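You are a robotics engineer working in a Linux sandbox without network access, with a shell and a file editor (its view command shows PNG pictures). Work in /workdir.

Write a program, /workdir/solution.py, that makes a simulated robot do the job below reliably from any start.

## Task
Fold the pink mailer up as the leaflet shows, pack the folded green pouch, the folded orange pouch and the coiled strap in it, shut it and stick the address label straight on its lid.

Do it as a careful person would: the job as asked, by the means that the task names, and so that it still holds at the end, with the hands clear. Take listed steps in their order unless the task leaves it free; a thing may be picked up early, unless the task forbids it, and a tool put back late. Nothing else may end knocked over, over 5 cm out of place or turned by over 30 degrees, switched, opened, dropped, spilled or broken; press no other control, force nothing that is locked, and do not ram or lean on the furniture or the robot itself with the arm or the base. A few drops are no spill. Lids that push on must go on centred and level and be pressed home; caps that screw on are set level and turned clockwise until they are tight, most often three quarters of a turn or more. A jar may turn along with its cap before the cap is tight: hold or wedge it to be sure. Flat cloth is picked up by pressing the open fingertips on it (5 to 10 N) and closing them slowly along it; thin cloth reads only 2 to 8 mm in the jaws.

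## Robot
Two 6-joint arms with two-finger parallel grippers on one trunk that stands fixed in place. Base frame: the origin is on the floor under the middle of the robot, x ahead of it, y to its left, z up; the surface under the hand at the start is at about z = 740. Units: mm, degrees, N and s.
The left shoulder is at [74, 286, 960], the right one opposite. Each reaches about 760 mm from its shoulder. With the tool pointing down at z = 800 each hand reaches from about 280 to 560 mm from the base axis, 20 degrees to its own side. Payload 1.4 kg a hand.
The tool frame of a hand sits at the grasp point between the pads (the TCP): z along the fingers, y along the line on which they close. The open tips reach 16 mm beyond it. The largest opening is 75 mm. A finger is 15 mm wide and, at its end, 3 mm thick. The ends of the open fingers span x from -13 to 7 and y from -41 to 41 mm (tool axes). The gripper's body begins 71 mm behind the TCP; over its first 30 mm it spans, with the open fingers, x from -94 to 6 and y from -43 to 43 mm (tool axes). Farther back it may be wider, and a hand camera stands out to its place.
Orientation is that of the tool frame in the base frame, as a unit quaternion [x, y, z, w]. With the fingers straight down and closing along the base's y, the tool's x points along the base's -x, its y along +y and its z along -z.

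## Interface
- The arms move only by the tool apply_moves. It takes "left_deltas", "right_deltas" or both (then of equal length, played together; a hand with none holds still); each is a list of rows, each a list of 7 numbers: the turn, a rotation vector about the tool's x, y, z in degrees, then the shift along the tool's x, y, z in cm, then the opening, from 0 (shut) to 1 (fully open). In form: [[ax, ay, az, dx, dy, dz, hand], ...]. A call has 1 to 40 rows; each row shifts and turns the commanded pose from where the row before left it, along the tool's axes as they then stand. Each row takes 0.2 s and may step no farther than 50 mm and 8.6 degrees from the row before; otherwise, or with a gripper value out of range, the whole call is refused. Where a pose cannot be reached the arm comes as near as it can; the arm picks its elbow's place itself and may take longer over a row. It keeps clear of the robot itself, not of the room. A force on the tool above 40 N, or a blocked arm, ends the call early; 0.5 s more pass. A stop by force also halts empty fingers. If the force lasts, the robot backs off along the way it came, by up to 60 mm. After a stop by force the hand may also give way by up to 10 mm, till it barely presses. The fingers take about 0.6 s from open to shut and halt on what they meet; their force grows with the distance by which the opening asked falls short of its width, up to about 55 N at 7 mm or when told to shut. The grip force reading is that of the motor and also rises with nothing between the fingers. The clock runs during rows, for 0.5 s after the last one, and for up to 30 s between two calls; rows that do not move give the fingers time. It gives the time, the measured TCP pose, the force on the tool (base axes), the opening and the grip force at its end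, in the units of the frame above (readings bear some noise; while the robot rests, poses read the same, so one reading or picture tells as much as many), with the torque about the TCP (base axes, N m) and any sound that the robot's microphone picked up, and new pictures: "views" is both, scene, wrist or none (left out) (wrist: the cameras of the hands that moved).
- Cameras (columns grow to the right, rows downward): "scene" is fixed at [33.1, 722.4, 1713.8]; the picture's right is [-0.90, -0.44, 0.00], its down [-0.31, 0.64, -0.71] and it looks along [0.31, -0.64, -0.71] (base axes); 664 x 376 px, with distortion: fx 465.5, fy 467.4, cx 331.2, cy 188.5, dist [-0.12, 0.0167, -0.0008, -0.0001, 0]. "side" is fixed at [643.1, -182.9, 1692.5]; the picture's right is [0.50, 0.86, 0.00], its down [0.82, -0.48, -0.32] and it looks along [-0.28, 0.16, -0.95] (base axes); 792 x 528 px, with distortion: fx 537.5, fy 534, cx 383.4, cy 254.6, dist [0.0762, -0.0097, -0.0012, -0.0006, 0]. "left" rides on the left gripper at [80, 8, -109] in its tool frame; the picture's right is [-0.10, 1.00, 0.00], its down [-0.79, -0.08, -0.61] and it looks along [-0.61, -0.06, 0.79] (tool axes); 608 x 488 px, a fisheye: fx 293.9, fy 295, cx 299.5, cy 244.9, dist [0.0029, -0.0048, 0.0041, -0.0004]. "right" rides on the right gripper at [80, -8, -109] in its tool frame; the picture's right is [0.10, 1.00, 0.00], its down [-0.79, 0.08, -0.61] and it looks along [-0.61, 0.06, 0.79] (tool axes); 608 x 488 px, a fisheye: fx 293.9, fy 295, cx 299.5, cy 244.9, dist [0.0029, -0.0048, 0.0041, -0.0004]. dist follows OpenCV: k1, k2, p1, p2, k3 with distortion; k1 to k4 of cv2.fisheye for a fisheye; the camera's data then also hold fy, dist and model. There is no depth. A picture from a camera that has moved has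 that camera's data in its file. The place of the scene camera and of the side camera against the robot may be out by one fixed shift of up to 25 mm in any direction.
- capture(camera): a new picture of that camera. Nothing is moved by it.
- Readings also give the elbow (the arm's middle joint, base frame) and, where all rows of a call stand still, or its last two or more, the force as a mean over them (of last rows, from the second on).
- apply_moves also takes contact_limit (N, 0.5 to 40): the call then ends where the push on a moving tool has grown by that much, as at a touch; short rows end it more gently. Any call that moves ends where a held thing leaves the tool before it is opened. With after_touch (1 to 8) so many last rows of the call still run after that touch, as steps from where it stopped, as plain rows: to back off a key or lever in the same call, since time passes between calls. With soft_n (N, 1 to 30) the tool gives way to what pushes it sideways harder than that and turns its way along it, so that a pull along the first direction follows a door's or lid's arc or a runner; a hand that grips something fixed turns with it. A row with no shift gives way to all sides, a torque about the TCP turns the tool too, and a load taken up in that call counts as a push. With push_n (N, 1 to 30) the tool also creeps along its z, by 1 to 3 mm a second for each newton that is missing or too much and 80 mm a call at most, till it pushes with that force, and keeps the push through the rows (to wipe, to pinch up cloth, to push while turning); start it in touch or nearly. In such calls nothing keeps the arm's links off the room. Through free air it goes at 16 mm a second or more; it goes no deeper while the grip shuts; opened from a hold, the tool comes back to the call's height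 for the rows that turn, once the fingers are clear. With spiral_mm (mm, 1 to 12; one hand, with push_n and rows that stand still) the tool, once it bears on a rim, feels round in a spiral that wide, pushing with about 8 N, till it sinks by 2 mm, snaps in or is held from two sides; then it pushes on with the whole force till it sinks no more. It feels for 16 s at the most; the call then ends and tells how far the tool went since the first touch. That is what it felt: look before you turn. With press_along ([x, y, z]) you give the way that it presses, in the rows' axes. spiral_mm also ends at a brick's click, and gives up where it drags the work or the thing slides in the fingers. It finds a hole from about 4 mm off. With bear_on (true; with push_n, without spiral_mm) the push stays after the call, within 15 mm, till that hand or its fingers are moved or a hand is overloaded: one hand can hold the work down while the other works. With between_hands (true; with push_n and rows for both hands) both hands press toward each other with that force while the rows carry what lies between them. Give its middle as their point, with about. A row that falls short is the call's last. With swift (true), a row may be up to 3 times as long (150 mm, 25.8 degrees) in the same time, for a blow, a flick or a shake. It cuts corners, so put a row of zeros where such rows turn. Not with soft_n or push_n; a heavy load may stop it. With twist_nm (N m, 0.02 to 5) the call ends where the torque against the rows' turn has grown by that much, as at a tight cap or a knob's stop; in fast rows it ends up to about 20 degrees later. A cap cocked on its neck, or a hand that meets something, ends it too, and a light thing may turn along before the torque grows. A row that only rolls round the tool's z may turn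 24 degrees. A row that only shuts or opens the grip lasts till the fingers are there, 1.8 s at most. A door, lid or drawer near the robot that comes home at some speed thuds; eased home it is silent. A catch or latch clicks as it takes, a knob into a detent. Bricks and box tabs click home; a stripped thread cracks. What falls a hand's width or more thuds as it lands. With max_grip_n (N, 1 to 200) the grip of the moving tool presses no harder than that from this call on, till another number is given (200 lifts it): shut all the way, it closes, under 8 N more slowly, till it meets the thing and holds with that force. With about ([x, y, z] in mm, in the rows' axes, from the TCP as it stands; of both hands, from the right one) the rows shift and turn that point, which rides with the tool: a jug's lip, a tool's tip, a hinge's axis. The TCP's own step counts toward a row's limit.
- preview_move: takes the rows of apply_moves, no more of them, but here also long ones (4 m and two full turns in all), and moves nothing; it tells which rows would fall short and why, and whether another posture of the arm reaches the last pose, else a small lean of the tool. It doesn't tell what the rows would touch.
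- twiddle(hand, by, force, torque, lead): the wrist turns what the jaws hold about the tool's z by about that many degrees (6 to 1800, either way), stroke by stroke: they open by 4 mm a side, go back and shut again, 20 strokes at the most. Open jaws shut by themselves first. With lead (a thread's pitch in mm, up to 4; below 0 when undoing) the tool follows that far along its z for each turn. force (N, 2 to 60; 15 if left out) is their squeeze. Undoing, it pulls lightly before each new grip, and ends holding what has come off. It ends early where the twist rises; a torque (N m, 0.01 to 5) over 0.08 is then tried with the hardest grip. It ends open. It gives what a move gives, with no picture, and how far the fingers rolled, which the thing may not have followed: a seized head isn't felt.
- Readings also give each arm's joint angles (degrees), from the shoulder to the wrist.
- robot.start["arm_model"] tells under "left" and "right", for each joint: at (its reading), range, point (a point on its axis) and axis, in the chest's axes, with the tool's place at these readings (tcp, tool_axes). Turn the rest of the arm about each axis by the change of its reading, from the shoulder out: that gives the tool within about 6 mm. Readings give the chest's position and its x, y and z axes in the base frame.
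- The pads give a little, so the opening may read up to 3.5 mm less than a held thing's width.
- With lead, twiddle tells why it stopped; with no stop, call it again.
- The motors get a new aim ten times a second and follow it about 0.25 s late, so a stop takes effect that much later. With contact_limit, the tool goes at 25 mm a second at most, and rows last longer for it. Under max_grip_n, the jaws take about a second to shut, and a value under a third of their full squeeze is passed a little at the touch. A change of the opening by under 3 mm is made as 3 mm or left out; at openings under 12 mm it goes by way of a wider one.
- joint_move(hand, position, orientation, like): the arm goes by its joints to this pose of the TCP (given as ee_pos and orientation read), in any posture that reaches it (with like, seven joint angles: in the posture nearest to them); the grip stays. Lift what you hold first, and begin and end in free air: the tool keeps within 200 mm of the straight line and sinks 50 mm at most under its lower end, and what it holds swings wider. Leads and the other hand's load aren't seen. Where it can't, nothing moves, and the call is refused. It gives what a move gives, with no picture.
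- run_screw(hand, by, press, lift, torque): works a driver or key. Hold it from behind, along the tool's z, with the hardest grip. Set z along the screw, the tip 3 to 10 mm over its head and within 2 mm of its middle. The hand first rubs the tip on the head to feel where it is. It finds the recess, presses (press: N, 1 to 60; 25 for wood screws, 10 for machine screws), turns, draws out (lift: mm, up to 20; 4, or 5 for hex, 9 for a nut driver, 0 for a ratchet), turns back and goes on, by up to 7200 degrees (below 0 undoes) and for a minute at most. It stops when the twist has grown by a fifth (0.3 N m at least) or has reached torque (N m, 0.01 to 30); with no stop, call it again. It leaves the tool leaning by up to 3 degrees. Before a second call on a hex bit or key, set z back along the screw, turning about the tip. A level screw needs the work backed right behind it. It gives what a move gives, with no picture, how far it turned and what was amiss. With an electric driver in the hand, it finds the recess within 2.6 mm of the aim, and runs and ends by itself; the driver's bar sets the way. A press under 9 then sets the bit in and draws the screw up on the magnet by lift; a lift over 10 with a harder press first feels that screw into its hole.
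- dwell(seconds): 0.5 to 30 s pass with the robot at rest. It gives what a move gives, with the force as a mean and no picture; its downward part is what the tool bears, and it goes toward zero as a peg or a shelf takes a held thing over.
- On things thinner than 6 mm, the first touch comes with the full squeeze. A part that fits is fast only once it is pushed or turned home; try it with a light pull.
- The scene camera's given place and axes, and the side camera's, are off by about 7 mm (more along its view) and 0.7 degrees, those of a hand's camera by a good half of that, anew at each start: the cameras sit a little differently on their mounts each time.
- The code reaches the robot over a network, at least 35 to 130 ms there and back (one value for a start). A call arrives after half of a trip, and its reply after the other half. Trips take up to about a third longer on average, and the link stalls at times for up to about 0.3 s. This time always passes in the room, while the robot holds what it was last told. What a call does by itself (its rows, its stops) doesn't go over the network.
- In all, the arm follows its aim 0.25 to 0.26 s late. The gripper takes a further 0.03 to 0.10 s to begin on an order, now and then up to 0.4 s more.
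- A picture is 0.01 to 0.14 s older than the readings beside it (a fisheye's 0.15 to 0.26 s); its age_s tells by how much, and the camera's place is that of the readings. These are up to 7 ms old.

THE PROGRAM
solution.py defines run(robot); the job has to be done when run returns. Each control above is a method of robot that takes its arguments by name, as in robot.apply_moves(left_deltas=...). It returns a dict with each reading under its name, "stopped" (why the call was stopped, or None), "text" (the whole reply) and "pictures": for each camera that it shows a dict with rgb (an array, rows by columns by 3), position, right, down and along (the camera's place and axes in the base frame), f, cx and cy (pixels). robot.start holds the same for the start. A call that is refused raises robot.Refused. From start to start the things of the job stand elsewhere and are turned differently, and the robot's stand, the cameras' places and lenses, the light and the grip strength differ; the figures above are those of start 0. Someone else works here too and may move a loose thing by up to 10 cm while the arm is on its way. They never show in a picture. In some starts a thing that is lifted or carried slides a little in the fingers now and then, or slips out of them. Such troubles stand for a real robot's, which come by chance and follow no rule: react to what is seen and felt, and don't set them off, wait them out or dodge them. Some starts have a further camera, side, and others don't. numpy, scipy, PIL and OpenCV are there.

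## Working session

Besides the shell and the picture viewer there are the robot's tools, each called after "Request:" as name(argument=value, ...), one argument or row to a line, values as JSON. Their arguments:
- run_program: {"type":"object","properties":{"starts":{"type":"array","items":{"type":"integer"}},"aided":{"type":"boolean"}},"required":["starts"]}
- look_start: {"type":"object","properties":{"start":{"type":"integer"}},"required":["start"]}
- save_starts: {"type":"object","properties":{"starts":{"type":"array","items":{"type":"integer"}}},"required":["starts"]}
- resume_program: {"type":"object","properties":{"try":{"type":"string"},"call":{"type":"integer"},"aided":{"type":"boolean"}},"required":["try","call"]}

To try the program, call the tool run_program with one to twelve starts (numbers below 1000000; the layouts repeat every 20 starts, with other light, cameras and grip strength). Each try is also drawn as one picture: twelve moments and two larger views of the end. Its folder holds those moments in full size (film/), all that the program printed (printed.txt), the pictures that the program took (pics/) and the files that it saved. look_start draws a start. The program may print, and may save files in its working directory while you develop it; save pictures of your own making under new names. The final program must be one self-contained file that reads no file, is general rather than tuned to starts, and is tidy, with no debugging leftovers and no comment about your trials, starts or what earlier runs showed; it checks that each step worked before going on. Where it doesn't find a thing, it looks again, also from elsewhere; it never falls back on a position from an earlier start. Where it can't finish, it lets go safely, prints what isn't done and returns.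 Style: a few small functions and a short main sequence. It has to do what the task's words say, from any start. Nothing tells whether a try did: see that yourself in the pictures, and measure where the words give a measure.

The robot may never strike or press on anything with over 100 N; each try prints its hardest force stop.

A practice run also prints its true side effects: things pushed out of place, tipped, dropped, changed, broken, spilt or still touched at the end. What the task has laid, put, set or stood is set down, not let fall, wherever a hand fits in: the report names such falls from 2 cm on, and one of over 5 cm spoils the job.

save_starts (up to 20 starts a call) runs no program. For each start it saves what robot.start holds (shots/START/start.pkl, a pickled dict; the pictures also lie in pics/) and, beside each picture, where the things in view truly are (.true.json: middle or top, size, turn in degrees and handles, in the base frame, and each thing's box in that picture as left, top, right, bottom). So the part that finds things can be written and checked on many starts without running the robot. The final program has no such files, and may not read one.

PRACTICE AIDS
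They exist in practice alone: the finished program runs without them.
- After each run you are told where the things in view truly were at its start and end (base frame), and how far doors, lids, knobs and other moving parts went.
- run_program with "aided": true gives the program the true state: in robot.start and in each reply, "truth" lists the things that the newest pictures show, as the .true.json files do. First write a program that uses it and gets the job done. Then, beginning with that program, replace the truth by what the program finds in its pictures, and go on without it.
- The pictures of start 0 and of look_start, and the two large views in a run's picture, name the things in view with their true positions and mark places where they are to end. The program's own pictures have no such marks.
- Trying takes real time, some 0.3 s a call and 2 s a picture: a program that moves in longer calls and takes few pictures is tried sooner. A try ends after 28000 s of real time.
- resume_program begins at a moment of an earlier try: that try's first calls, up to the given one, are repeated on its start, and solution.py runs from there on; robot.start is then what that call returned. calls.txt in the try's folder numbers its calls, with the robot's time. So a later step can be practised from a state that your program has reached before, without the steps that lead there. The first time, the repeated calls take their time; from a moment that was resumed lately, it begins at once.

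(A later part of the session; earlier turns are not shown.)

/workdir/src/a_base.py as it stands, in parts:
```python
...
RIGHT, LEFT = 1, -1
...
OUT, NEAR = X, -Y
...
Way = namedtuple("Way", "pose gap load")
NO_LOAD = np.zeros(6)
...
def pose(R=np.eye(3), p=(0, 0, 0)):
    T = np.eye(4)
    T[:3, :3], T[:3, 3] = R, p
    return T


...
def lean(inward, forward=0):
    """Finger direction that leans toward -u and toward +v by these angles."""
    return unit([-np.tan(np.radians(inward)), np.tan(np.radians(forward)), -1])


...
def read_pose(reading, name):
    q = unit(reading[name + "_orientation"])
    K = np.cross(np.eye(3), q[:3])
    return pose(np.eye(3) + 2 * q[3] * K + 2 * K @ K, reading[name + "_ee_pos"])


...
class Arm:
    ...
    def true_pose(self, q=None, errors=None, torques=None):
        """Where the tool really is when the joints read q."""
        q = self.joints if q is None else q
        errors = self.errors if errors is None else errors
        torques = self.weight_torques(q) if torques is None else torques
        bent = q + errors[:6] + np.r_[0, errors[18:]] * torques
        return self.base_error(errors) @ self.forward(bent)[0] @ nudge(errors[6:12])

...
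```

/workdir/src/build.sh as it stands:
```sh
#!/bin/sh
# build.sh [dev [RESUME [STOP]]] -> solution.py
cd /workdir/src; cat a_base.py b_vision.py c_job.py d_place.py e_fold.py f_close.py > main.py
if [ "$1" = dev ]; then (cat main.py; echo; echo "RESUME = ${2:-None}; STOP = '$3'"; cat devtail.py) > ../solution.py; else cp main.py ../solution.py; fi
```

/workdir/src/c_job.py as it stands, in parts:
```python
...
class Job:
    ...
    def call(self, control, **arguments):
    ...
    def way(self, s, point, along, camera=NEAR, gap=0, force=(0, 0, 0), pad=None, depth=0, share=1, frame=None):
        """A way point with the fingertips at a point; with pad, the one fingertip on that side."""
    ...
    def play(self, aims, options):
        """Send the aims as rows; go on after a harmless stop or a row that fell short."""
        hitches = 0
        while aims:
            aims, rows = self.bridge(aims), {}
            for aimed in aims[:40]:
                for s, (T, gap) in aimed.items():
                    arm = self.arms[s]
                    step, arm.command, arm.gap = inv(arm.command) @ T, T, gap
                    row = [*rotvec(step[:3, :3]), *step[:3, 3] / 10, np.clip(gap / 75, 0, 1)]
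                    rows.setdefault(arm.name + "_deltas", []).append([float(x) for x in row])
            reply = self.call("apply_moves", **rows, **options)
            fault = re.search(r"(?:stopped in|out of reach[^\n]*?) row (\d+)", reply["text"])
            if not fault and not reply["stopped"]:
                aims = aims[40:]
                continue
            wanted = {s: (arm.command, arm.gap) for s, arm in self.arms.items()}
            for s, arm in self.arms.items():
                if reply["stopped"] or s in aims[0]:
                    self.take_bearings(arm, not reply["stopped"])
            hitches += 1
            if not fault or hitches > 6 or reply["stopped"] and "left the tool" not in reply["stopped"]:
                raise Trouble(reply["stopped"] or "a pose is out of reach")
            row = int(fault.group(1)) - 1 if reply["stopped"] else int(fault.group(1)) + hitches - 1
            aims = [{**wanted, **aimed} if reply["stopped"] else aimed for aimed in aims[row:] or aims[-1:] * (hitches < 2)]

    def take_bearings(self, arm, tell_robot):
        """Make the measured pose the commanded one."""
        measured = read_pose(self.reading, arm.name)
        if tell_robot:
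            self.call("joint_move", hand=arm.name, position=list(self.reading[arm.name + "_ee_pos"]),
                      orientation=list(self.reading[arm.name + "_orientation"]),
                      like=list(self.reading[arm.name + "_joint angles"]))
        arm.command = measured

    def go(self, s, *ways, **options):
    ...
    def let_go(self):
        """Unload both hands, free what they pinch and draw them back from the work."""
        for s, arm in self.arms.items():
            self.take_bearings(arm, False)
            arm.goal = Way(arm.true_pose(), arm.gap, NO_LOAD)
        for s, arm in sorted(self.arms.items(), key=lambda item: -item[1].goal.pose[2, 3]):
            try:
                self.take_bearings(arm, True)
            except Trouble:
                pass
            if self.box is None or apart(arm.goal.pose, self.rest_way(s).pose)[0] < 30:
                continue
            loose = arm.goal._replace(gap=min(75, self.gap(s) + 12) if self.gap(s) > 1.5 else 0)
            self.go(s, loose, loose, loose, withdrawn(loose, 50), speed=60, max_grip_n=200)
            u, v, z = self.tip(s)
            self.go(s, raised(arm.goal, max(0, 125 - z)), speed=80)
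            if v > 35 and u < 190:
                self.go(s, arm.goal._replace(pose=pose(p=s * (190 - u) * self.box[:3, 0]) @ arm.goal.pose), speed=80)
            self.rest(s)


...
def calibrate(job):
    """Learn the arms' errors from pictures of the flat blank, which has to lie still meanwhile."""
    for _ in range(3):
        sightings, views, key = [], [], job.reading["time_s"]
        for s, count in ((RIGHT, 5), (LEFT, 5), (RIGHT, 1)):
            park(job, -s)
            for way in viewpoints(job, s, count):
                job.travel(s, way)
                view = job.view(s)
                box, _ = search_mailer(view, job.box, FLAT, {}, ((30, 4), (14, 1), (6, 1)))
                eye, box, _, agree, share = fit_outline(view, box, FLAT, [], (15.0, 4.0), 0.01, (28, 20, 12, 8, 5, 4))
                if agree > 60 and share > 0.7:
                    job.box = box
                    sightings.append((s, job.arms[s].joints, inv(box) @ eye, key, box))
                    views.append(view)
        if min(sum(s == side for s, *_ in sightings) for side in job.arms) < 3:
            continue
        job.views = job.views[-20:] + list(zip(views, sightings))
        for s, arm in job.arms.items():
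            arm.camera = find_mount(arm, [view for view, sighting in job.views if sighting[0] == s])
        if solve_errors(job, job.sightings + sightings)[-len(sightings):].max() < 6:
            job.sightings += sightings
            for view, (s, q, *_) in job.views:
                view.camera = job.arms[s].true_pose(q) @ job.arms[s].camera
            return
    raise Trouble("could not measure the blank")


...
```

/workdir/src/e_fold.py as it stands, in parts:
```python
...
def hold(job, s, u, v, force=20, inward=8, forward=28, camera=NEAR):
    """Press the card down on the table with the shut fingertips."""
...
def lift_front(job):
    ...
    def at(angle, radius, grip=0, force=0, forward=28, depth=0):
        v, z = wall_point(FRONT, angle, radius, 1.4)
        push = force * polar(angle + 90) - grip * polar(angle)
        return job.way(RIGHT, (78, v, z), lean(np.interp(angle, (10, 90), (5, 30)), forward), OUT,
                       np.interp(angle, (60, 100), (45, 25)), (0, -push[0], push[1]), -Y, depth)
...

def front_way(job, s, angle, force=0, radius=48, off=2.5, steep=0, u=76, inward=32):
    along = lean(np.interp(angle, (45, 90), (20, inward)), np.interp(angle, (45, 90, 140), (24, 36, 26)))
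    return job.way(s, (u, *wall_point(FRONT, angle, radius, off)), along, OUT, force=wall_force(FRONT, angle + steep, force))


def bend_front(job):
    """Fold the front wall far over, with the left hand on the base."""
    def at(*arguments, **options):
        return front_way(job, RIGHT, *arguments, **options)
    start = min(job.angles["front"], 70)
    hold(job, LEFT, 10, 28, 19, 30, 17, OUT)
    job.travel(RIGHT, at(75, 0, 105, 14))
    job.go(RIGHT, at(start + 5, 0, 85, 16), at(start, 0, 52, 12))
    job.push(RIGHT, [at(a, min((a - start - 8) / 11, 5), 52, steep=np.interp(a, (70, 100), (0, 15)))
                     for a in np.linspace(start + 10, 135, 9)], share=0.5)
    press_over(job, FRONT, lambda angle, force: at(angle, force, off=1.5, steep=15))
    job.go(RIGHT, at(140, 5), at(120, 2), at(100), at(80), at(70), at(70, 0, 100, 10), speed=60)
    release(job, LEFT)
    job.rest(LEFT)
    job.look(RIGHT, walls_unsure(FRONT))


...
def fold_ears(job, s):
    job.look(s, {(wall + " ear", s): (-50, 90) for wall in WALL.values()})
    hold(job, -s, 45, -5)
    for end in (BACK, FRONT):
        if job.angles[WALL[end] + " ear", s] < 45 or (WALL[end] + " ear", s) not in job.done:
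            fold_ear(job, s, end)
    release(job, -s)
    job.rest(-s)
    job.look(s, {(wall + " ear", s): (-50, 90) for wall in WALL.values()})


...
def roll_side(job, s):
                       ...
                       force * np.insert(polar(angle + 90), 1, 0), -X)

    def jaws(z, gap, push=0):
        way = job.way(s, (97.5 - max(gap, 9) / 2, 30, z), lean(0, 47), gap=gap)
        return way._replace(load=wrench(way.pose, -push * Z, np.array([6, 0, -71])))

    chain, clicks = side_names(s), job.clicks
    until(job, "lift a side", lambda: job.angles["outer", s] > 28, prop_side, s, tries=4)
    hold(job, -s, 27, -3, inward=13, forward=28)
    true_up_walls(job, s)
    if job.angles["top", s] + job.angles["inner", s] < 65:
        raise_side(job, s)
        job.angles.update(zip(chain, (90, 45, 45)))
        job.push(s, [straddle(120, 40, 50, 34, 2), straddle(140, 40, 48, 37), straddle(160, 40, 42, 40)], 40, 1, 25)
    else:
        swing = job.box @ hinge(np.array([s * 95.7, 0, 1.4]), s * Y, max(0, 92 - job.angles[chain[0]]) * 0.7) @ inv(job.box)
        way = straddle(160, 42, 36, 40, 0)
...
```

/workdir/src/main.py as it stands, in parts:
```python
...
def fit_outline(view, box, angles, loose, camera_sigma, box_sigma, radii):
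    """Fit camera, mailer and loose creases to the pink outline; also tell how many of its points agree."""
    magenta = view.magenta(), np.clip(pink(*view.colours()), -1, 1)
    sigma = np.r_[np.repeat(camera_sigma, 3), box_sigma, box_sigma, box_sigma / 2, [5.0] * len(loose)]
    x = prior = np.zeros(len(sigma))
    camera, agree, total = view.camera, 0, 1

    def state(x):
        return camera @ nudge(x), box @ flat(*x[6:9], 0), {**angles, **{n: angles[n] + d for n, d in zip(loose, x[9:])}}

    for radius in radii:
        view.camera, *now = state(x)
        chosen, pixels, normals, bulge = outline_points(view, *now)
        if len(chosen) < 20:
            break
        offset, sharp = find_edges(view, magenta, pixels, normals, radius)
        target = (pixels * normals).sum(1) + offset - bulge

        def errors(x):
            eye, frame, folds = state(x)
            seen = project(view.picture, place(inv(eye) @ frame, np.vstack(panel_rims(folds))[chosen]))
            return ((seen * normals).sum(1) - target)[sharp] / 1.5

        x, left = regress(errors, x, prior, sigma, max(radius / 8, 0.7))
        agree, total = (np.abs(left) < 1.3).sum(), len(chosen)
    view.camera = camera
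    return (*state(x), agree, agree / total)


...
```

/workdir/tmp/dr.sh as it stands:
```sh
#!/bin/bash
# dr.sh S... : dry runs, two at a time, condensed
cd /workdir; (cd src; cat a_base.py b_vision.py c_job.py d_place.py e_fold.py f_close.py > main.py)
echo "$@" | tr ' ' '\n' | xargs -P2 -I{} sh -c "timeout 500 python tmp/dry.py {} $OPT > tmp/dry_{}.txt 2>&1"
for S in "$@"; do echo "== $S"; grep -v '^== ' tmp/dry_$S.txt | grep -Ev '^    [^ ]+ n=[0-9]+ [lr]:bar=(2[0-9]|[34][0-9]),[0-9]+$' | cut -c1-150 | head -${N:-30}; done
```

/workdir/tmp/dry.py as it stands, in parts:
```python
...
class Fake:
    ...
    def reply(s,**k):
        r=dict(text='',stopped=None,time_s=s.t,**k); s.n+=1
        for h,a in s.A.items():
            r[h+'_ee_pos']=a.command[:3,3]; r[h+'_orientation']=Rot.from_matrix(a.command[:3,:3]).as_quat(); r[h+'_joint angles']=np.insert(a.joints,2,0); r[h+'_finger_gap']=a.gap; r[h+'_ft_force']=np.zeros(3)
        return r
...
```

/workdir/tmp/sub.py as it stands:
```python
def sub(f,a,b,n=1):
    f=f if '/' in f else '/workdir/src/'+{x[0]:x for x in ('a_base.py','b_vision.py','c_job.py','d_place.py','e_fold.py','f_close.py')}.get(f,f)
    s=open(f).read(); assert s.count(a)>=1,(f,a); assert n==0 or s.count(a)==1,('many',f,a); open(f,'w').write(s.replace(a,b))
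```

```bash
cd /workdir; sed -n '/fold_ears -1/,/pack_item/p' tmp/dry_1.txt | cut -c1-170; sed -n '1428,1436p' src/main.py
```

```text
 388 240 fold_ears -1 (385,0,-90)
    fold_ears:1506>hold:1251 n=9 r:Rfront ear=2,body,2
    fold_ears:1509>fold_ear:1492 n=4 l:Lback ear=1,fin-1,3
    fold_ears:1510>release:1255 n=10 r:Rfront ear=2,body,0
 430 260 roll_side -1 (385,0,-90)
 430 260 prop_side -1 (385,0,-90)
    roll_side:1594>hold:1250 n=3 r:Rfront ear=5,body,2
    roll_side:1594>hold:1251 n=9 r:Rfront ear=3,body,2
    roll_side:1595>true_up_walls:1527 n=5 l:Lwing=1,fin-1,2
    roll_side:1595>true_up_walls:1528 n=7 l:Lwing=0,fin-1,0
    roll_side:1597>raise_side:1577 n=11 l:Linner=-1,fin+1,2
    roll_side:1599 n=7 r:Rfront ear=2,body,0
    roll_side:1606 n=2 r:Rfront ear=2,body,0
    roll_side:1607 n=12 r:Rfront ear=2,body,0 l:Linner=-14,fin-1,11 l:Ltop=-1,body,11 l:Lback ear=0,fin+1,11 l:Louter=0,fin+1,11 l:Lfront ear=0,fin+1,11
    roll_side:1609 n=4 r:Rfront ear=2,body,0
    roll_side:1610 n=10 l:Louter=-4,fin+1,8 l:Ltop=-4,fin+1,8 l:Lfront ear=-4,fin+1,8 l:Lback ear=-4,fin+1,8 l:Linner=-14,fin-1,0
    roll_side:1612 n=8 l:Louter=-2,body,6 l:Ltop=-5,body,7 l:Lfront ear=0,body,7 l:Lback ear=0,fin+1,0 l:Linner=-13,fin-1,0
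    roll_side:1613 n=11 l:Louter=-2,body,0 l:Ltop=-5,body,0 l:Lfront ear=0,body,0 l:Lback ear=0,fin+1,0 l:Linner=-13,fin-1,0
    roll_side:1616>release:1255 n=6 r:Rfront ear=2,body,0
    roll_side:1621>rest:783>travel:729 n=9 l:Louter=7,tip+1,0 l:Ltop=5,tip-1,0 l:Linner=5,tip-1,0
 513 300 roll_side 1 (385,0,-90)
 513 300 prop_side 1 (385,0,-90)
    roll_side:1593>prop_side:1554>hold:1251 n=9 l:front=4,body,2
    roll_side:1593>prop_side:1562>release:1255 n=10 l:front=4,body,0
    roll_side:1594>hold:1249>travel:729 n=9 l:tuck=4,fin+1,8
    roll_side:1594>hold:1250 n=3 l:Louter=7,body,2 l:Ltop=4,body,2 l:Linner=6,body,2
    roll_side:1594>hold:1251 n=9 l:Louter=4,body,2 l:Ltop=-2,body,2 l:Linner=-2,body,2 l:Lfront ear=2,body,2 l:front=6,body,2
    roll_side:1595>true_up_walls:1532 n=3 r:bar=30,0
    roll_side:1595>true_up_walls:1533 n=4 r:bar=39,0
    roll_side:1595>true_up_walls:1534 n=4 r:bar=37,0
    roll_side:1597>raise_side:1577 n=11 r:Rinner=-1,fin-1,2 r:Rwing=-1,fin-1,10
    roll_side:1599 n=7 r:Rwing=1,fin+1,0 l:front=6,body,0 l:Louter=4,body,0 l:Ltop=-2,body,0 l:Linner=-2,body,0 l:Lfront ear=2,body,0
    roll_side:1606 n=2 l:front=6,body,0 l:Louter=4,body,0 l:Ltop=-2,body,0 l:Linner=-2,body,0 l:Lfront ear=2,body,0
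    roll_side:1607 n=12 l:front=6,body,0 l:Louter=4,body,0 l:Ltop=-2,body,0 l:Linner=-2,body,0 l:Lfront ear=2,body,0 r:Rinner=-13,fin+1,10 r:Rtop=-1,body,11 r:Rback ear=0
    roll_side:1609 n=4 l:front=6,body,0 l:Louter=4,body,0 l:Ltop=-2,body,0 l:Linner=-2,body,0 l:Lfront ear=2,body,0
    roll_side:1610 n=10 r:Rinner=-14,fin+1,6 r:Router=-4,fin-1,8 r:Rtop=-4,fin-1,8 r:Rfront ear=-4,fin-1,8 r:Rback ear=-4,fin-1,8
    roll_side:1612 n=8 r:Rinner=-13,fin+1,0 r:Router=-2,body,6 r:Rtop=-5,body,7 r:Rfront ear=0,fin-1,0 r:Rback ear=0,fin-1,0
    roll_side:1613 n=11 r:Rinner=-13,fin+1,0 r:Router=-2,body,0 r:Rtop=-5,body,0 r:Rfront ear=0,fin-1,0 r:Rback ear=0,fin-1,0
    roll_side:1616>release:1255 n=6 l:front=6,body,0 l:Louter=4,body,0 l:Ltop=-2,body,0 l:Linner=-2,body,0 l:Lfront ear=2,body,0
    roll_side:1621>rest:783>travel:729 n=9 r:Rtop=5,tip+1,0 r:Rinner=5,tip+1,0 r:Router=7,tip-1,0
 586 336 pack_item green pouch (385,0,-90)
    uncurl(job, RIGHT)
    job.go(RIGHT, at(60, 80, forward=10, depth=9), at(30, 78, depth=9), at(8, 70, depth=9))
    hold(job, LEFT, 15, 8, 22, 28, 14, OUT)
    job.go(RIGHT, at(8, 60, depth=9), at(8, 60, 5.5, depth=9), speed=25)
    job.go(RIGHT, *[at(a, 60, np.interp(a, (10, 55), (5.5, 0)), min(3.6, (a - 8) / 5), depth=9) for a in (12, 20, 30, 40, 50, 60)], speed=25)
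    job.go(RIGHT, *[at(a, 51, 0, 4.5, 30 - (a - 60) / 8) for a in (70, 80, 90, 100)], speed=30)
    job.go(RIGHT, *[at(a, 51, 0, force, 25) for a, force in ((90, 2), (70, 0), (45, 0))], at(45, 80, forward=15), at(75, 110, forward=15), speed=60)
    release(job, LEFT)
    job.rest(LEFT)
```

```bash
cd /workdir; cat > tmp/e1.py <<'E'
exec(open('/workdir/tmp/sub.py').read())
sub('e','hold(job, -s, 27, -3, inward=13, forward=28)','hold(job, -s, 38, -16, inward=6, forward=20)')
sub('e','hold(job, -s, 45, -5)','hold(job, -s, 38, -16, inward=6, forward=20)')
sub('e','hold(job, LEFT, 15, 8, 22, 28, 14, OUT)','hold(job, LEFT, 24, 14, 22, 31, 14, OUT)')
sub('e','job.way(RIGHT, (78, v, z), lean(np.interp(angle, (10, 90), (5, 30)), forward)','job.way(RIGHT, (80, v, z), lean(np.interp(angle, (10, 70), (5, 33)), forward)')
sub('e','hold(job, LEFT, 10, 28, 19, 30, 17, OUT)','hold(job, LEFT, 18, 28, 19, 31, 17, OUT)')
sub('e','u=76, inward=32','u=78, inward=34')
E
python3 tmp/e1.py; OPT="hits v" tmp/dr.sh 1 >/dev/null; sed -n '/lift_front/,/pack_item/p' tmp/dry_1.txt | grep -E "ARMS|hold|^ [0-9]" | cut -c1-150
```

```text
 277 184 lift_front (385,0,-90)
    lift_front:1432 n=15 r:bar=34,0 ARMS=13,fin-1|body,6
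 319 205 bend_front (385,0,-90)
 347 220 fold_ears 1 (385,0,-90)
 389 240 fold_ears -1 (385,0,-90)
    fold_ears:1506>hold:1251 n=9 r:Rfront ear=7,body,2
 431 260 roll_side -1 (385,0,-90)
 431 260 prop_side -1 (385,0,-90)
    roll_side:1594>hold:1251 n=9 r:Rfront ear=7,body,2
 513 300 roll_side 1 (385,0,-90)
 513 300 prop_side 1 (385,0,-90)
    roll_side:1593>prop_side:1554>hold:1251 n=9 l:front=4,body,2
    roll_side:1594>hold:1249>travel:729 n=9 l:tuck=5,fin+1,8
    roll_side:1594>hold:1251 n=9 l:Louter=6,body,2 l:Ltop=6,body,2 l:Linner=6,body,2
 586 336 pack_item green pouch (385,0,-90)
```

```bash
cd /workdir; cat > tmp/e1.py <<'E'
exec(open('/workdir/tmp/sub.py').read())
sub('b','agree, total = (np.abs(left) < 1.3).sum(), len(chosen)','agree, total = (np.abs(left) < 1.3).sum(), 0.4 * len(chosen) + 0.6 * sharp.sum()')
sub('c','if agree > 60 and share > 0.7:','if agree > 60 and share > 0.75:')
sub('c','''            for s, arm in self.arms.items():
                if reply["stopped"] or s in aims[0]:
                    self.take_bearings(arm, not reply["stopped"])
''','''            for s, arm in self.arms.items():
                if reply["stopped"]:
                    arm.command = read_pose(self.reading, arm.name)
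                elif s in aims[0] and not self.take_bearings(arm):
                    arm.command = aims[int(fault.group(1)) - 1][s][0]
''')
sub('c','''    def take_bearings(self, arm, tell_robot):
        """Make the measured pose the commanded one."""
        measured = read_pose(self.reading, arm.name)
        if tell_robot:
            self.call("joint_move", hand=arm.name, position=list(self.reading[arm.name + "_ee_pos"]),
                      orientation=list(self.reading[arm.name + "_orientation"]),
                      like=list(self.reading[arm.name + "_joint angles"]))
        arm.command = measured
''','''    def take_bearings(self, arm):
        """Make the measured pose the commanded one, if the robot allows it."""
        measured = read_pose(self.reading, arm.name)
        try:
            self.call("joint_move", hand=arm.name, position=list(self.reading[arm.name + "_ee_pos"]),
                      orientation=list(self.reading[arm.name + "_orientation"]),
                      like=list(self.reading[arm.name + "_joint angles"]))
        except Trouble:
            return False
        arm.command = measured
        return True
''')
sub('c','''            self.take_bearings(arm, False)
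            arm.goal = Way(arm.true_pose(), arm.gap, NO_LOAD)
        for s, arm in sorted(self.arms.items(), key=lambda item: -item[1].goal.pose[2, 3]):
            try:
                self.take_bearings(arm, True)
            except Trouble:
                pass
''','''            arm.goal = Way(arm.true_pose(), arm.gap, NO_LOAD)
        for s, arm in sorted(self.arms.items(), key=lambda item: -item[1].goal.pose[2, 3]):
            self.take_bearings(arm)
''')
E
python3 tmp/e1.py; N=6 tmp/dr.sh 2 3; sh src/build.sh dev
```

```text
== 2
stations (315,-30,-90) (395,-45,-90)
  69 58 set_aside green pouch (383,54,-88)
   -> (396,-366,-161)
  85 70 set_aside strap (383,54,-88)
   -> (516,-378,-160)
 103 86 slide_blank (383,54,-88)
== 3
stations (335,0,-90) (395,0,-90)
  70 58 set_aside orange pouch (325,188,-99)
   -> (396,-324,-154)
  84 70 set_aside strap (325,188,-99)
   -> (348,-420,-173)
  98 82 set_aside green pouch (325,188,-99)
```

Request:
run_program(
  starts=[0,1,2,3,4,7],
  aided=true,
)

```text
start 0: the program ran to its end; ended at 536 s after 349 calls; force stops 0; side effects: none; picture: runs/073_start0/film.png
truly, at the start (base frame, mm): pink mailer middle [322.0, 18.0, 741.0], turned -101.0 degrees; folded green pouch middle [537.0, -334.0, 749.0], turned -61.0 degrees; pink mailer inside top [326.0, 17.0, 743.0], turned -101.0 degrees; folded orange pouch middle [294.0, -346.0, 749.0], turned -180.0 degrees; coiled strap middle [521.0, -231.0, 749.0], turned 83.0 degrees; address label middle [503.0, 215.0, 815.0], turned -86.0 degrees; pink mailer front wall middle [237.0, 35.0, 741.0], turned to 0.0 degrees (shut 90.0, open 0.0); pink mailer right inner wall middle [284.0, -172.0, 741.0], turned to 0.0 degrees (shut 90.0,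 open 0.0); pink mailer right wall top middle [291.0, -139.0, 741.0], turned to 0.0 degrees (shut 90.0, open 0.0); pink mailer left front ear middle [260.0, 150.0, 741.0], turned to -0.0 degrees (shut 90.0, open 0.0); pink mailer left outer wall middle [346.0, 142.0, 741.0], turned to -0.0 degrees (shut 90.0, open 0.0); pink mailer right outer wall middle [297.0, -106.0, 741.0], turned to -0.0 degrees (shut 90.0, open 0.0); pink mailer right back ear middle [383.0, -114.0, 741.0], turned to 0.0 degrees (shut 90.0, open 0.0); pink mailer right front ear middle [215.0, -81.0, 741.0], turned to -0.0 degrees (shut 90.0, open 0.0); pink mailer back wall middle [407.0, 1.0, 741.0], turned to -0.0 degrees (shut 90.0, open 0.0); pink mailer left wall top middle [353.0, 175.0, 741.0], turned to 0.0 degrees (shut 90.0, open 0.0)
truly, at the end (base frame, mm): pink mailer middle [415.0, -110.0, 741.0], turned -89.0 degrees; folded green pouch middle [478.0, -452.0, 749.0], turned 10.0 degrees; pink mailer inside top [419.0, -110.0, 743.0], turned -89.0 degrees; folded orange pouch middle [356.0, -452.0, 749.0], turned -179.0 degrees; coiled strap middle [431.0, -553.0, 749.0], turned 97.0 degrees; address label middle [503.0, 215.0, 815.0], turned -86.0 degrees; pink mailer left front ear middle [328.0, 6.0, 746.0], turned to 1.1 degrees (shut 90.0, open 0.0); pink mailer right front ear middle [331.0, -228.0, 746.0], turned to 0.0 degrees (shut 90.0, open 0.0); pink mailer left inner wall middle [412.0, 83.0, 747.0], turned to 8.4 degrees (shut 90.0, open 0.0); pink mailer right inner wall middle [417.0, -303.0, 749.0], turned to 13.2 degrees (shut 90.0, open 0.0); pink mailer left wall top middle [412.0, 51.0, 742.0], turned to 2.0 degrees (shut 90.0, open 0.0); pink mailer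 right wall top middle [417.0, -270.0, 742.0], turned to 0.2 degrees (shut 90.0, open 0.0); pink mailer right lid wing middle [496.0, -216.0, 856.0], turned to 0.0 degrees (shut 90.0, open 0.0); pink mailer left outer wall middle [413.0, 17.0, 742.0], turned to 0.1 degrees (shut 90.0, open 0.0); pink mailer left lid wing middle [493.0, -2.0, 856.0], turned to 0.3 degrees (shut 90.0, open 0.0); pink mailer right outer wall middle [416.0, -236.0, 742.0], turned to 0.0 degrees (shut 90.0, open 0.0)
truly, parts that move: pink mailer front wall turns from 90 (shut) to 0 (open) degrees: 0 at the start, 0 to 25.4 on the way, 8.4 at the end; pink mailer right inner wall turns from 90 (shut) to 0 (open) degrees: 0 at the start, 0 to 34.8 on the way, 13.2 at the end; pink mailer right wall top turns from 90 (shut) to 0 (open) degrees: 0 at the start, 0 to 13.1 on the way, 0.2 at the end; pink mailer left front ear turns from 90 (shut) to 0 (open) degrees: -0 at the start, -0 to 2 on the way, 1.1 at the end; pink mailer left outer wall turns from 90 (shut) to 0 (open) degrees: -0 at the start, -0.1 to 2.2 on the way, 0.1 at the end; pink mailer right outer wall turns from 90 (shut) to 0 (open) degrees: -0 at the start, -0.1 to 0.1 on the way, 0 at the end; pink mailer right back ear turns from 90 (shut) to 0 (open) degrees: 0 at the start, -40.2 to 0.1 on the way, -19.1 at the end; pink mailer right front ear turns from 90 (shut) to 0 (open) degrees: -0 at the start, -0 to -0 on the way, 0 at the end
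lift the front wall: the fingers slid over the card's edge
lift the front wall: stopped in row 10 (left hand): the arm was blocked (hand on something outside); the commanded pose is now the measured one
lift the front wall: the fingers slid over the card's edge
lift the front wall: stopped in row 10 (left hand): the arm was blocked (hand on something outside); the commanded pose is now the measured one
Stopped: could not lift the front wall. Not done: fold walls, fold sides, pack, close mailer, label mailer.

start 1: the program ran to its end; ended at 759 s after 442 calls; force stops 0; side effects: post box left dust is still touched; post box right side is still touched; post box right roll is still touched; post box right inner is still touched; post box right dust is still touched; picture: runs/073_start1/film.png
truly, at the start (base frame, mm): pink mailer middle [390.0, 30.0, 741.0], turned -79.0 degrees; folded green pouch middle [590.0, -368.0, 749.0], turned -75.0 degrees; pink mailer inside top [394.0, 31.0, 743.0], turned -79.0 degrees; folded orange pouch middle [447.0, -394.0, 749.0], turned 95.0 degrees; coiled strap middle [584.0, -140.0, 749.0], turned -96.0 degrees; address label middle [617.0, 230.0, 815.0], turned -74.0 degrees; pink mailer left inner wall middle [353.0, 220.0, 741.0], turned to 0.0 degrees (shut 90.0, open 0.0); pink mailer left wall top middle [359.0, 188.0, 741.0], turned to 0.0 degrees (shut 90.0, open 0.0); pink mailer left outer wall middle [366.0, 154.0, 741.0], turned to -0.0 degrees (shut 90.0, open 0.0); pink mailer left front ear middle [283.0, 129.0, 741.0], turned to -0.0 degrees (shut 90.0, open 0.0); pink mailer left back ear middle [452.0, 162.0, 741.0], turned to 0.0 degrees (shut 90.0, open 0.0); pink mailer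 left lid wing middle [539.0, 168.0, 741.0], turned to 0.0 degrees (shut 90.0, open 0.0)
truly, at the end (base frame, mm): pink mailer middle [292.0, -137.0, 797.0], turned -34.0 degrees; folded green pouch middle [590.0, -368.0, 749.0], turned -75.0 degrees; pink mailer inside top [293.0, -134.0, 800.0], turned -34.0 degrees; folded orange pouch middle [447.0, -394.0, 749.0], turned 95.0 degrees; coiled strap middle [367.0, -315.0, 749.0], turned -71.0 degrees; address label middle [617.0, 230.0, 815.0], turned -74.0 degrees; pink mailer right inner wall middle [332.0, -184.0, 893.0], turned to 129.0 degrees (shut 90.0, open 0.0); pink mailer right wall top middle [354.0, -197.0, 904.0], turned to -13.3 degrees (shut 90.0, open 0.0); pink mailer right outer wall middle [358.0, -190.0, 871.0], turned to 64.2 degrees (shut 90.0, open 0.0); pink mailer right back ear middle [356.0, -151.0, 873.0], turned to 98.7 degrees (shut 90.0, open 0.0); pink mailer right front ear middle [332.0, -210.0, 858.0], turned to 87.9 degrees (shut 90.0, open 0.0); pink mailer right lid wing middle [342.0, -125.0, 962.0], turned to -1.8 degrees (shut 90.0, open 0.0); pink mailer back wall middle [301.0, -86.0, 838.0], turned to 86.4 degrees (shut 90.0, open 0.0); pink mailer front wall middle [252.0, -185.0, 810.0], turned to 90.5 degrees (shut 90.0, open 0.0); pink mailer lid middle [263.0, -73.0, 912.0], turned to -7.5 degrees (shut 90.0, open 0.0); pink mailer tuck flap middle [228.0, -57.0, 985.0], turned to -0.5 degrees (shut 90.0, open 0.0)
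truly, parts that move: pink mailer left inner wall turns from 90 (shut) to 0 (open) degrees: 0 at the start, 0 to 112.6 on the way, 90.1 at the end; pink mailer left wall top turns from 90 (shut) to 0 (open) degrees: 0 at the start, 0 to 97.9 on the way, 89.2 at the end; pink mailer left outer wall turns from 90 (shut) to 0 (open) degrees: -0 at the start, -0.1 to 90.4 on the way, 89.5 at the end; pink mailer left front ear turns from 90 (shut) to 0 (open) degrees: -0 at the start, -49.7 to 154.8 on the way, 89.5 at the end; pink mailer left back ear turns from 90 (shut) to 0 (open) degrees: 0 at the start, -31.8 to 148.4 on the way, 89.5 at the end; pink mailer left lid wing turns from 90 (shut) to 0 (open) degrees: 0 at the start, 0 to 10.7 on the way, 1 at the end; pink mailer right inner wall turns from 90 (shut) to 0 (open) degrees: 0 at the start, 0 to 139.3 on the way, 129 at the end; pink mailer right wall top turns from 90 (shut) to 0 (open) degrees: 0 at the start, -17.6 to 69.5 on the way, -13.3 at the end
roll a side over: the mailer is not seen clearly
Stopped: the mailer is not seen clearly. Not done: fold sides, pack, close mailer, label mailer.

start 2: the program ran to its end; ended at 381 s after 278 calls; force stops 0; side effects: none; picture: runs/073_start2/film.png
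truly, at the start (base frame, mm): pink mailer middle [386.0, 62.0, 741.0], turned -87.0 degrees; folded green pouch middle [393.0, -261.0, 749.0], turned -82.0 degrees; pink mailer inside top [390.0, 62.0, 743.0], turned -87.0 degrees; folded orange pouch middle [282.0, -381.0, 749.0], turned -125.0 degrees; coiled strap middle [514.0, -123.0, 749.0], turned 172.0 degrees; address label middle [563.0, 319.0, 815.0], turned -85.0 degrees; pink mailer front wall middle [299.0, 57.0, 741.0], turned to 0.0 degrees (shut 90.0, open 0.0); pink mailer left front ear middle [294.0, 175.0, 741.0], turned to -0.0 degrees (shut 90.0, open 0.0); pink mailer left outer wall middle [379.0, 188.0, 741.0], turned to -0.0 degrees (shut 90.0, open 0.0); pink mailer left wall top middle [377.0, 222.0, 741.0], turned to 0.0 degrees (shut 90.0, open 0.0); pink mailer right front ear middle [306.0, -60.0, 741.0], turned to -0.0 degrees (shut 90.0, open 0.0); pink mailer back wall middle [473.0, 67.0, 741.0], turned to -0.0 degrees (shut 90.0, open 0.0); pink mailer right outer wall middle [393.0, -64.0, 741.0], turned to -0.0 degrees (shut 90.0, open 0.0); pink mailer left back ear middle [465.0, 184.0, 741.0], turned to 0.0 degrees (shut 90.0, open 0.0); pink mailer left inner wall middle [375.0, 255.0, 741.0], turned to 0.0 degrees (shut 90.0, open 0.0); pink mailer right wall top middle [394.0, -98.0, 741.0], turned to 0.0 degrees (shut 90.0, open 0.0)
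truly, at the end (base frame, mm): pink mailer middle [218.0, -13.0, 742.0], turned -115.0 degrees; folded green pouch middle [399.0, -363.0, 749.0], turned 18.0 degrees; pink mailer inside top [222.0, -15.0, 743.0], turned -115.0 degrees; folded orange pouch middle [282.0, -381.0, 749.0], turned -125.0 degrees; coiled strap middle [504.0, -358.0, 749.0], turned -167.0 degrees; address label middle [563.0, 319.0, 815.0], turned -85.0 degrees; pink mailer right lid wing middle [307.0, -174.0, 812.0], turned to 0.0 degrees (shut 90.0, open 0.0); pink mailer tuck flap middle [411.0, -105.0, 861.0], turned to 1.0 degrees (shut 90.0, open 0.0); pink mailer left inner wall middle [301.0, 161.0, 748.0], turned to 11.7 degrees (shut 90.0, open 0.0); pink mailer lid middle [353.0, -77.0, 811.0], turned to 0.4 degrees (shut 90.0, open 0.0); pink mailer left wall top middle [287.0, 132.0, 742.0], turned to -0.0 degrees (shut 90.0, open 0.0); pink mailer right back ear middle [240.0, -153.0, 759.0], turned to -0.1 degrees (shut 90.0, open 0.0); pink mailer left outer wall middle [272.0, 101.0, 742.0], turned to -0.1 degrees (shut 90.0, open 0.0); pink mailer left back ear middle [341.0, 59.0, 759.0], turned to -0.4 degrees (shut 90.0, open 0.0); pink mailer left lid wing middle [399.0, 19.0, 812.0], turned to 0.0 degrees (shut 90.0, open 0.0); pink mailer left front ear middle [191.0, 130.0, 742.0], turned to 1.4 degrees (shut 90.0, open 0.0)
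truly, parts that move: pink mailer front wall turns from 90 (shut) to 0 (open) degrees: 0 at the start, -0.1 to 1 on the way, -0.1 at the end; pink mailer left front ear turns from 90 (shut) to 0 (open) degrees: -0 at the start, -0 to 1.4 on the way, 1.4 at the end; pink mailer left outer wall turns from 90 (shut) to 0 (open) degrees: -0 at the start, -0.5 to 2.4 on the way, -0.1 at the end; pink mailer left wall top turns from 90 (shut) to 0 (open) degrees: 0 at the start, -1.4 to 9 on the way, -0 at the end; pink mailer right front ear turns from 90 (shut) to 0 (open) degrees: -0 at the start, -0 to -0 on the way, 0 at the end; pink mailer back wall turns from 90 (shut) to 0 (open) degrees: -0 at the start, -0 to 84.3 on the way, 36.7 at the end; pink mailer right outer wall turns from 90 (shut) to 0 (open) degrees: -0 at the start, -0.1 to -0 on the way, -0 at the end; pink mailer left back ear turns from 90 (shut) to 0 (open) degrees: 0 at the start, -0.4 to 7.9 on the way, -0.4 at the end
fold the back wall: the finger slid off the back wall
Stopped: the mailer is not seen clearly. Not done: fold walls, fold sides, pack, close mailer, label mailer.

start 3: the program ran to its end; ended at 748 s after 447 calls; force stops 2, the hardest at 40 N; side effects: none; picture: runs/073_start3/film.png
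truly, at the start (base frame, mm): pink mailer middle [331.0, 190.0, 741.0], turned -98.0 degrees; folded green pouch middle [597.0, -19.0, 749.0], turned 33.0 degrees; pink mailer inside top [335.0, 189.0, 743.0], turned -98.0 degrees; folded orange pouch middle [414.0, -257.0, 749.0], turned 73.0 degrees; coiled strap middle [288.0, -168.0, 749.0], turned -82.0 degrees; address label middle [636.0, 461.0, 815.0], turned -56.0 degrees; pink mailer right inner wall middle [303.0, -2.0, 741.0], turned to 0.0 degrees (shut 90.0, open 0.0); pink mailer right wall top middle [308.0, 31.0, 741.0], turned to 0.0 degrees (shut 90.0, open 0.0); pink mailer right outer wall middle [312.0, 64.0, 741.0], turned to -0.0 degrees (shut 90.0, open 0.0); pink mailer right back ear middle [399.0, 61.0, 741.0], turned to 0.0 degrees (shut 90.0, open 0.0); pink mailer front wall middle [245.0, 202.0, 741.0], turned to 0.0 degrees (shut 90.0, open 0.0); pink mailer right front ear middle [229.0, 86.0, 741.0], turned to -0.0 degrees (shut 90.0, open 0.0); pink mailer right lid wing middle [487.0, 58.0, 741.0], turned to 0.0 degrees (shut 90.0, open 0.0); pink mailer left front ear middle [264.0, 318.0, 741.0], turned to -0.0 degrees (shut 90.0, open 0.0); pink mailer back wall middle [417.0, 177.0, 741.0], turned to -0.0 degrees (shut 90.0, open 0.0); pink mailer left outer wall middle [350.0, 315.0, 741.0], turned to -0.0 degrees (shut 90.0, open 0.0)
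truly, at the end (base frame, mm): pink mailer middle [434.0, -31.0, 741.0], turned -96.0 degrees; folded green pouch middle [525.0, -320.0, 749.0], turned 27.0 degrees; pink mailer inside top [438.0, -31.0, 743.0], turned -96.0 degrees; folded orange pouch middle [400.0, -319.0, 749.0], turned 27.0 degrees; coiled strap middle [327.0, -402.0, 749.0], turned -103.0 degrees; address label middle [636.0, 461.0, 815.0], turned -56.0 degrees; pink mailer left inner wall middle [445.0, 81.0, 814.0], turned to 61.0 degrees (shut 90.0, open 0.0); pink mailer right lid wing middle [488.0, -144.0, 858.0], turned to 0.0 degrees (shut 90.0, open 0.0); pink mailer right front ear middle [393.0, -121.0, 771.0], turned to 86.8 degrees (shut 90.0, open 0.0); pink mailer left wall top middle [448.0, 104.0, 792.0], turned to 30.8 degrees (shut 90.0, open 0.0); pink mailer left front ear middle [411.0, 66.0, 771.0], turned to 85.2 degrees (shut 90.0, open 0.0); pink mailer right inner wall middle [416.0, -223.0, 747.0], turned to 8.6 degrees (shut 90.0, open 0.0); pink mailer right wall top middle [419.0, -190.0, 742.0], turned to 0.2 degrees (shut 90.0, open 0.0); pink mailer right outer wall middle [422.0, -157.0, 742.0], turned to 0.6 degrees (shut 90.0, open 0.0); pink mailer right back ear middle [459.0, -130.0, 772.0], turned to 81.7 degrees (shut 90.0, open 0.0); pink mailer left outer wall middle [446.0, 84.0, 765.0], turned to 50.2 degrees (shut 90.0, open 0.0)
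truly, parts that move: pink mailer right inner wall turns from 90 (shut) to 0 (open) degrees: 0 at the start, 0 to 26.5 on the way, 8.6 at the end; pink mailer right wall top turns from 90 (shut) to 0 (open) degrees: 0 at the start, 0 to 13.8 on the way, 0.2 at the end; pink mailer right outer wall turns from 90 (shut) to 0 (open) degrees: -0 at the start, -0.1 to 0.6 on the way, 0.6 at the end; pink mailer right back ear turns from 90 (shut) to 0 (open) degrees: 0 at the start, -13.5 to 146.7 on the way, 81.7 at the end; pink mailer front wall turns from 90 (shut) to 0 (open) degrees: 0 at the start, 0 to 149.3 on the way, 88.4 at the end; pink mailer right front ear turns from 90 (shut) to 0 (open) degrees: -0 at the start, -38 to 155.9 on the way, 86.8 at the end; pink mailer right lid wing turns from 90 (shut) to 0 (open) degrees: 0 at the start, 0 to 0 on the way, 0 at the end; pink mailer left front ear turns from 90 (shut) to 0 (open) degrees: -0 at the start, -38 to 152.7 on the way, 85.2 at the end
roll a side over: stopped in row 9 (right hand): the force on the tool passed its limit at 40 N (the readings are from after the stop); the commanded pose is now the measured one
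roll a side over: stopped in row 8 (right hand): the force on the tool passed its limit at 40 N (the readings are from after the stop); the commanded pose is now the measured one
Stopped: could not roll a side over. Not done: fold sides, pack, close mailer, label mailer.

start 4: the program ran to its end; ended at 738 s after 429 calls; force stops 0; side effects: none; picture: runs/073_start4/film.png
truly, at the start (base frame, mm): pink mailer middle [447.0, 64.0, 741.0], turned -76.0 degrees; folded green pouch middle [686.0, -60.0, 749.0], turned 18.0 degrees; pink mailer inside top [451.0, 65.0, 743.0], turned -76.0 degrees; folded orange pouch middle [635.0, -327.0, 749.0], turned 23.0 degrees; coiled strap middle [368.0, -267.0, 749.0], turned -122.0 degrees; address label middle [580.0, 397.0, 815.0], turned -115.0 degrees; pink mailer right front ear middle [393.0, -71.0, 741.0], turned to -0.0 degrees (shut 90.0, open 0.0); pink mailer front wall middle [363.0, 42.0, 741.0], turned to 0.0 degrees (shut 90.0, open 0.0); pink mailer left front ear middle [335.0, 156.0, 741.0], turned to -0.0 degrees (shut 90.0, open 0.0); pink mailer right outer wall middle [479.0, -59.0, 741.0], turned to -0.0 degrees (shut 90.0, open 0.0); pink mailer right wall top middle [487.0, -92.0, 741.0], turned to 0.0 degrees (shut 90.0, open 0.0); pink mailer right inner wall middle [495.0, -124.0, 741.0], turned to 0.0 degrees (shut 90.0, open 0.0); pink mailer left outer wall middle [416.0, 186.0, 741.0], turned to -0.0 degrees (shut 90.0, open 0.0); pink mailer left wall top middle [407.0, 219.0, 741.0], turned to 0.0 degrees (shut 90.0, open 0.0); pink mailer left inner wall middle [399.0, 251.0, 741.0], turned to 0.0 degrees (shut 90.0, open 0.0); pink mailer right back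 ear middle [559.0, -29.0, 741.0], turned to 0.0 degrees (shut 90.0, open 0.0)
truly, at the end (base frame, mm): pink mailer middle [364.0, 22.0, 741.0], turned -68.0 degrees; folded green pouch middle [498.0, -316.0, 749.0], turned 30.0 degrees; pink mailer inside top [368.0, 23.0, 743.0], turned -68.0 degrees; folded orange pouch middle [635.0, -327.0, 749.0], turned 23.0 degrees; coiled strap middle [377.0, -318.0, 749.0], turned -77.0 degrees; address label middle [580.0, 397.0, 815.0], turned -115.0 degrees; pink mailer left lid wing middle [390.0, 148.0, 857.0], turned to -1.3 degrees (shut 90.0, open 0.0); pink mailer left wall top middle [314.0, 147.0, 792.0], turned to 34.9 degrees (shut 90.0, open 0.0); pink mailer left inner wall middle [324.0, 121.0, 804.0], turned to 78.6 degrees (shut 90.0, open 0.0); pink mailer left outer wall middle [321.0, 129.0, 765.0], turned to 50.2 degrees (shut 90.0, open 0.0); pink mailer left back ear middle [361.0, 123.0, 773.0], turned to 83.2 degrees (shut 90.0, open 0.0); pink mailer right front ear middle [368.0, -77.0, 772.0], turned to 87.5 degrees (shut 90.0, open 0.0); pink mailer left front ear middle [298.0, 98.0, 772.0], turned to 84.8 degrees (shut 90.0, open 0.0); pink mailer right wall top middle [423.0, -127.0, 742.0], turned to 2.3 degrees (shut 90.0, open 0.0); pink mailer right inner wall middle [436.0, -158.0, 747.0], turned to 8.0 degrees (shut 90.0, open 0.0); pink mailer right outer wall middle [411.0, -96.0, 742.0], turned to 0.0 degrees (shut 90.0, open 0.0)
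truly, parts that move: pink mailer right front ear turns from 90 (shut) to 0 (open) degrees: -0 at the start, -39.2 to 156.5 on the way, 87.5 at the end; pink mailer front wall turns from 90 (shut) to 0 (open) degrees: 0 at the start, 0 to 149.6 on the way, 87.9 at the end; pink mailer left front ear turns from 90 (shut) to 0 (open) degrees: -0 at the start, -39.2 to 151 on the way, 84.8 at the end; pink mailer right outer wall turns from 90 (shut) to 0 (open) degrees: -0 at the start, -0.1 to -0 on the way, 0 at the end; pink mailer right wall top turns from 90 (shut) to 0 (open) degrees: 0 at the start, 0 to 16 on the way, 2.3 at the end; pink mailer right inner wall turns from 90 (shut) to 0 (open) degrees: 0 at the start, 0 to 24.8 on the way, 8 at the end; pink mailer left outer wall turns from 90 (shut) to 0 (open) degrees: -0 at the start, -0.1 to 90.5 on the way, 50.2 at the end; pink mailer left wall top turns from 90 (shut) to 0 (open) degrees: 0 at the start, 0 to 63.3 on the way, 34.9 at the end
roll a side over: a pose is out of reach
Stopped: could not roll a side over. Not done: fold sides, pack, close mailer, label mailer.

start 7: the program ran to its end; ended at 209 s after 154 calls; force stops 0; side effects: none; picture: runs/073_start7/film.png
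truly, at the start (base frame, mm): pink mailer middle [373.0, 73.0, 741.0], turned -71.0 degrees; folded green pouch middle [603.0, -192.0, 749.0], turned 157.0 degrees; pink mailer inside top [377.0, 74.0, 743.0], turned -71.0 degrees; folded orange pouch middle [429.0, -267.0, 749.0], turned 166.0 degrees; coiled strap middle [681.0, -70.0, 749.0], turned 79.0 degrees; address label middle [565.0, 396.0, 815.0], turned -108.0 degrees; pink mailer left front ear middle [254.0, 157.0, 741.0], turned to -0.0 degrees (shut 90.0, open 0.0); pink mailer left outer wall middle [333.0, 193.0, 741.0], turned to -0.0 degrees (shut 90.0, open 0.0); pink mailer front wall middle [291.0, 45.0, 741.0], turned to 0.0 degrees (shut 90.0, open 0.0); pink mailer left wall top middle [322.0, 225.0, 741.0], turned to 0.0 degrees (shut 90.0, open 0.0); pink mailer left back ear middle [417.0, 211.0, 741.0], turned to 0.0 degrees (shut 90.0, open 0.0); pink mailer back wall middle [456.0, 101.0, 741.0], turned to -0.0 degrees (shut 90.0, open 0.0); pink mailer left inner wall middle [311.0, 256.0, 741.0], turned to 0.0 degrees (shut 90.0, open 0.0); pink mailer right front ear middle [329.0, -66.0, 741.0], turned to -0.0 degrees (shut 90.0, open 0.0); pink mailer right outer wall middle [414.0, -47.0, 741.0], turned to -0.0 degrees (shut 90.0, open 0.0); pink mailer left lid wing middle [503.0, 229.0, 741.0], turned to 0.0 degrees (shut 90.0, open 0.0)
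truly, at the end (base frame, mm): pink mailer middle [373.0, 73.0, 741.0], turned -71.0 degrees; folded green pouch middle [499.0, -411.0, 749.0], turned -164.0 degrees; pink mailer inside top [377.0, 74.0, 743.0], turned -71.0 degrees; folded orange pouch middle [420.0, -340.0, 749.0], turned -155.0 degrees; coiled strap middle [714.0, -66.0, 749.0], turned 69.0 degrees; address label middle [565.0, 396.0, 815.0], turned -108.0 degrees; pink mailer left inner wall middle [311.0, 256.0, 741.0], turned to 0.0 degrees (shut 90.0, open 0.0); pink mailer left wall top middle [322.0, 225.0, 741.0], turned to 0.0 degrees (shut 90.0, open 0.0); pink mailer right front ear middle [329.0, -66.0, 741.0], turned to -0.0 degrees (shut 90.0, open 0.0); pink mailer left outer wall middle [333.0, 193.0, 741.0], turned to -0.0 degrees (shut 90.0, open 0.0); pink mailer left back ear middle [417.0, 211.0, 741.0], turned to 0.0 degrees (shut 90.0, open 0.0); pink mailer right wall top middle [424.0, -79.0, 741.0], turned to 0.0 degrees (shut 90.0, open 0.0); pink mailer right outer wall middle [414.0, -47.0, 741.0], turned to -0.0 degrees (shut 90.0, open 0.0); pink mailer left front ear middle [254.0, 157.0, 741.0], turned to -0.0 degrees (shut 90.0, open 0.0); pink mailer right inner wall middle [435.0, -111.0, 741.0], turned to 0.0 degrees (shut 90.0, open 0.0); pink mailer front wall middle [291.0, 45.0, 741.0], turned to 0.0 degrees (shut 90.0, open 0.0)
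truly, parts that move: pink mailer left front ear turns from 90 (shut) to 0 (open) degrees: -0 at the start, -0 to -0 on the way, -0 at the end; pink mailer left outer wall turns from 90 (shut) to 0 (open) degrees: -0 at the start, -0 to -0 on the way, -0 at the end; pink mailer front wall turns from 90 (shut) to 0 (open) degrees: 0 at the start, 0 to 0 on the way, 0 at the end; pink mailer left wall top turns from 90 (shut) to 0 (open) degrees: 0 at the start, 0 to 0 on the way, 0 at the end; pink mailer left back ear turns from 90 (shut) to 0 (open) degrees: 0 at the start, 0 to 0 on the way, 0 at the end; pink mailer back wall turns from 90 (shut) to 0 (open) degrees: -0 at the start, -0 to -0 on the way, -0 at the end; pink mailer left inner wall turns from 90 (shut) to 0 (open) degrees: 0 at the start, 0 to 0 on the way, 0 at the end; pink mailer right front ear turns from 90 (shut) to 0 (open) degrees: -0 at the start, -0 to -0 on the way, -0 at the end
set the strap aside: no grip on the strap is within reach
Stopped: could not set the strap aside. Not done: make room, fold walls, fold sides, pack, close mailer, label mailer.
```

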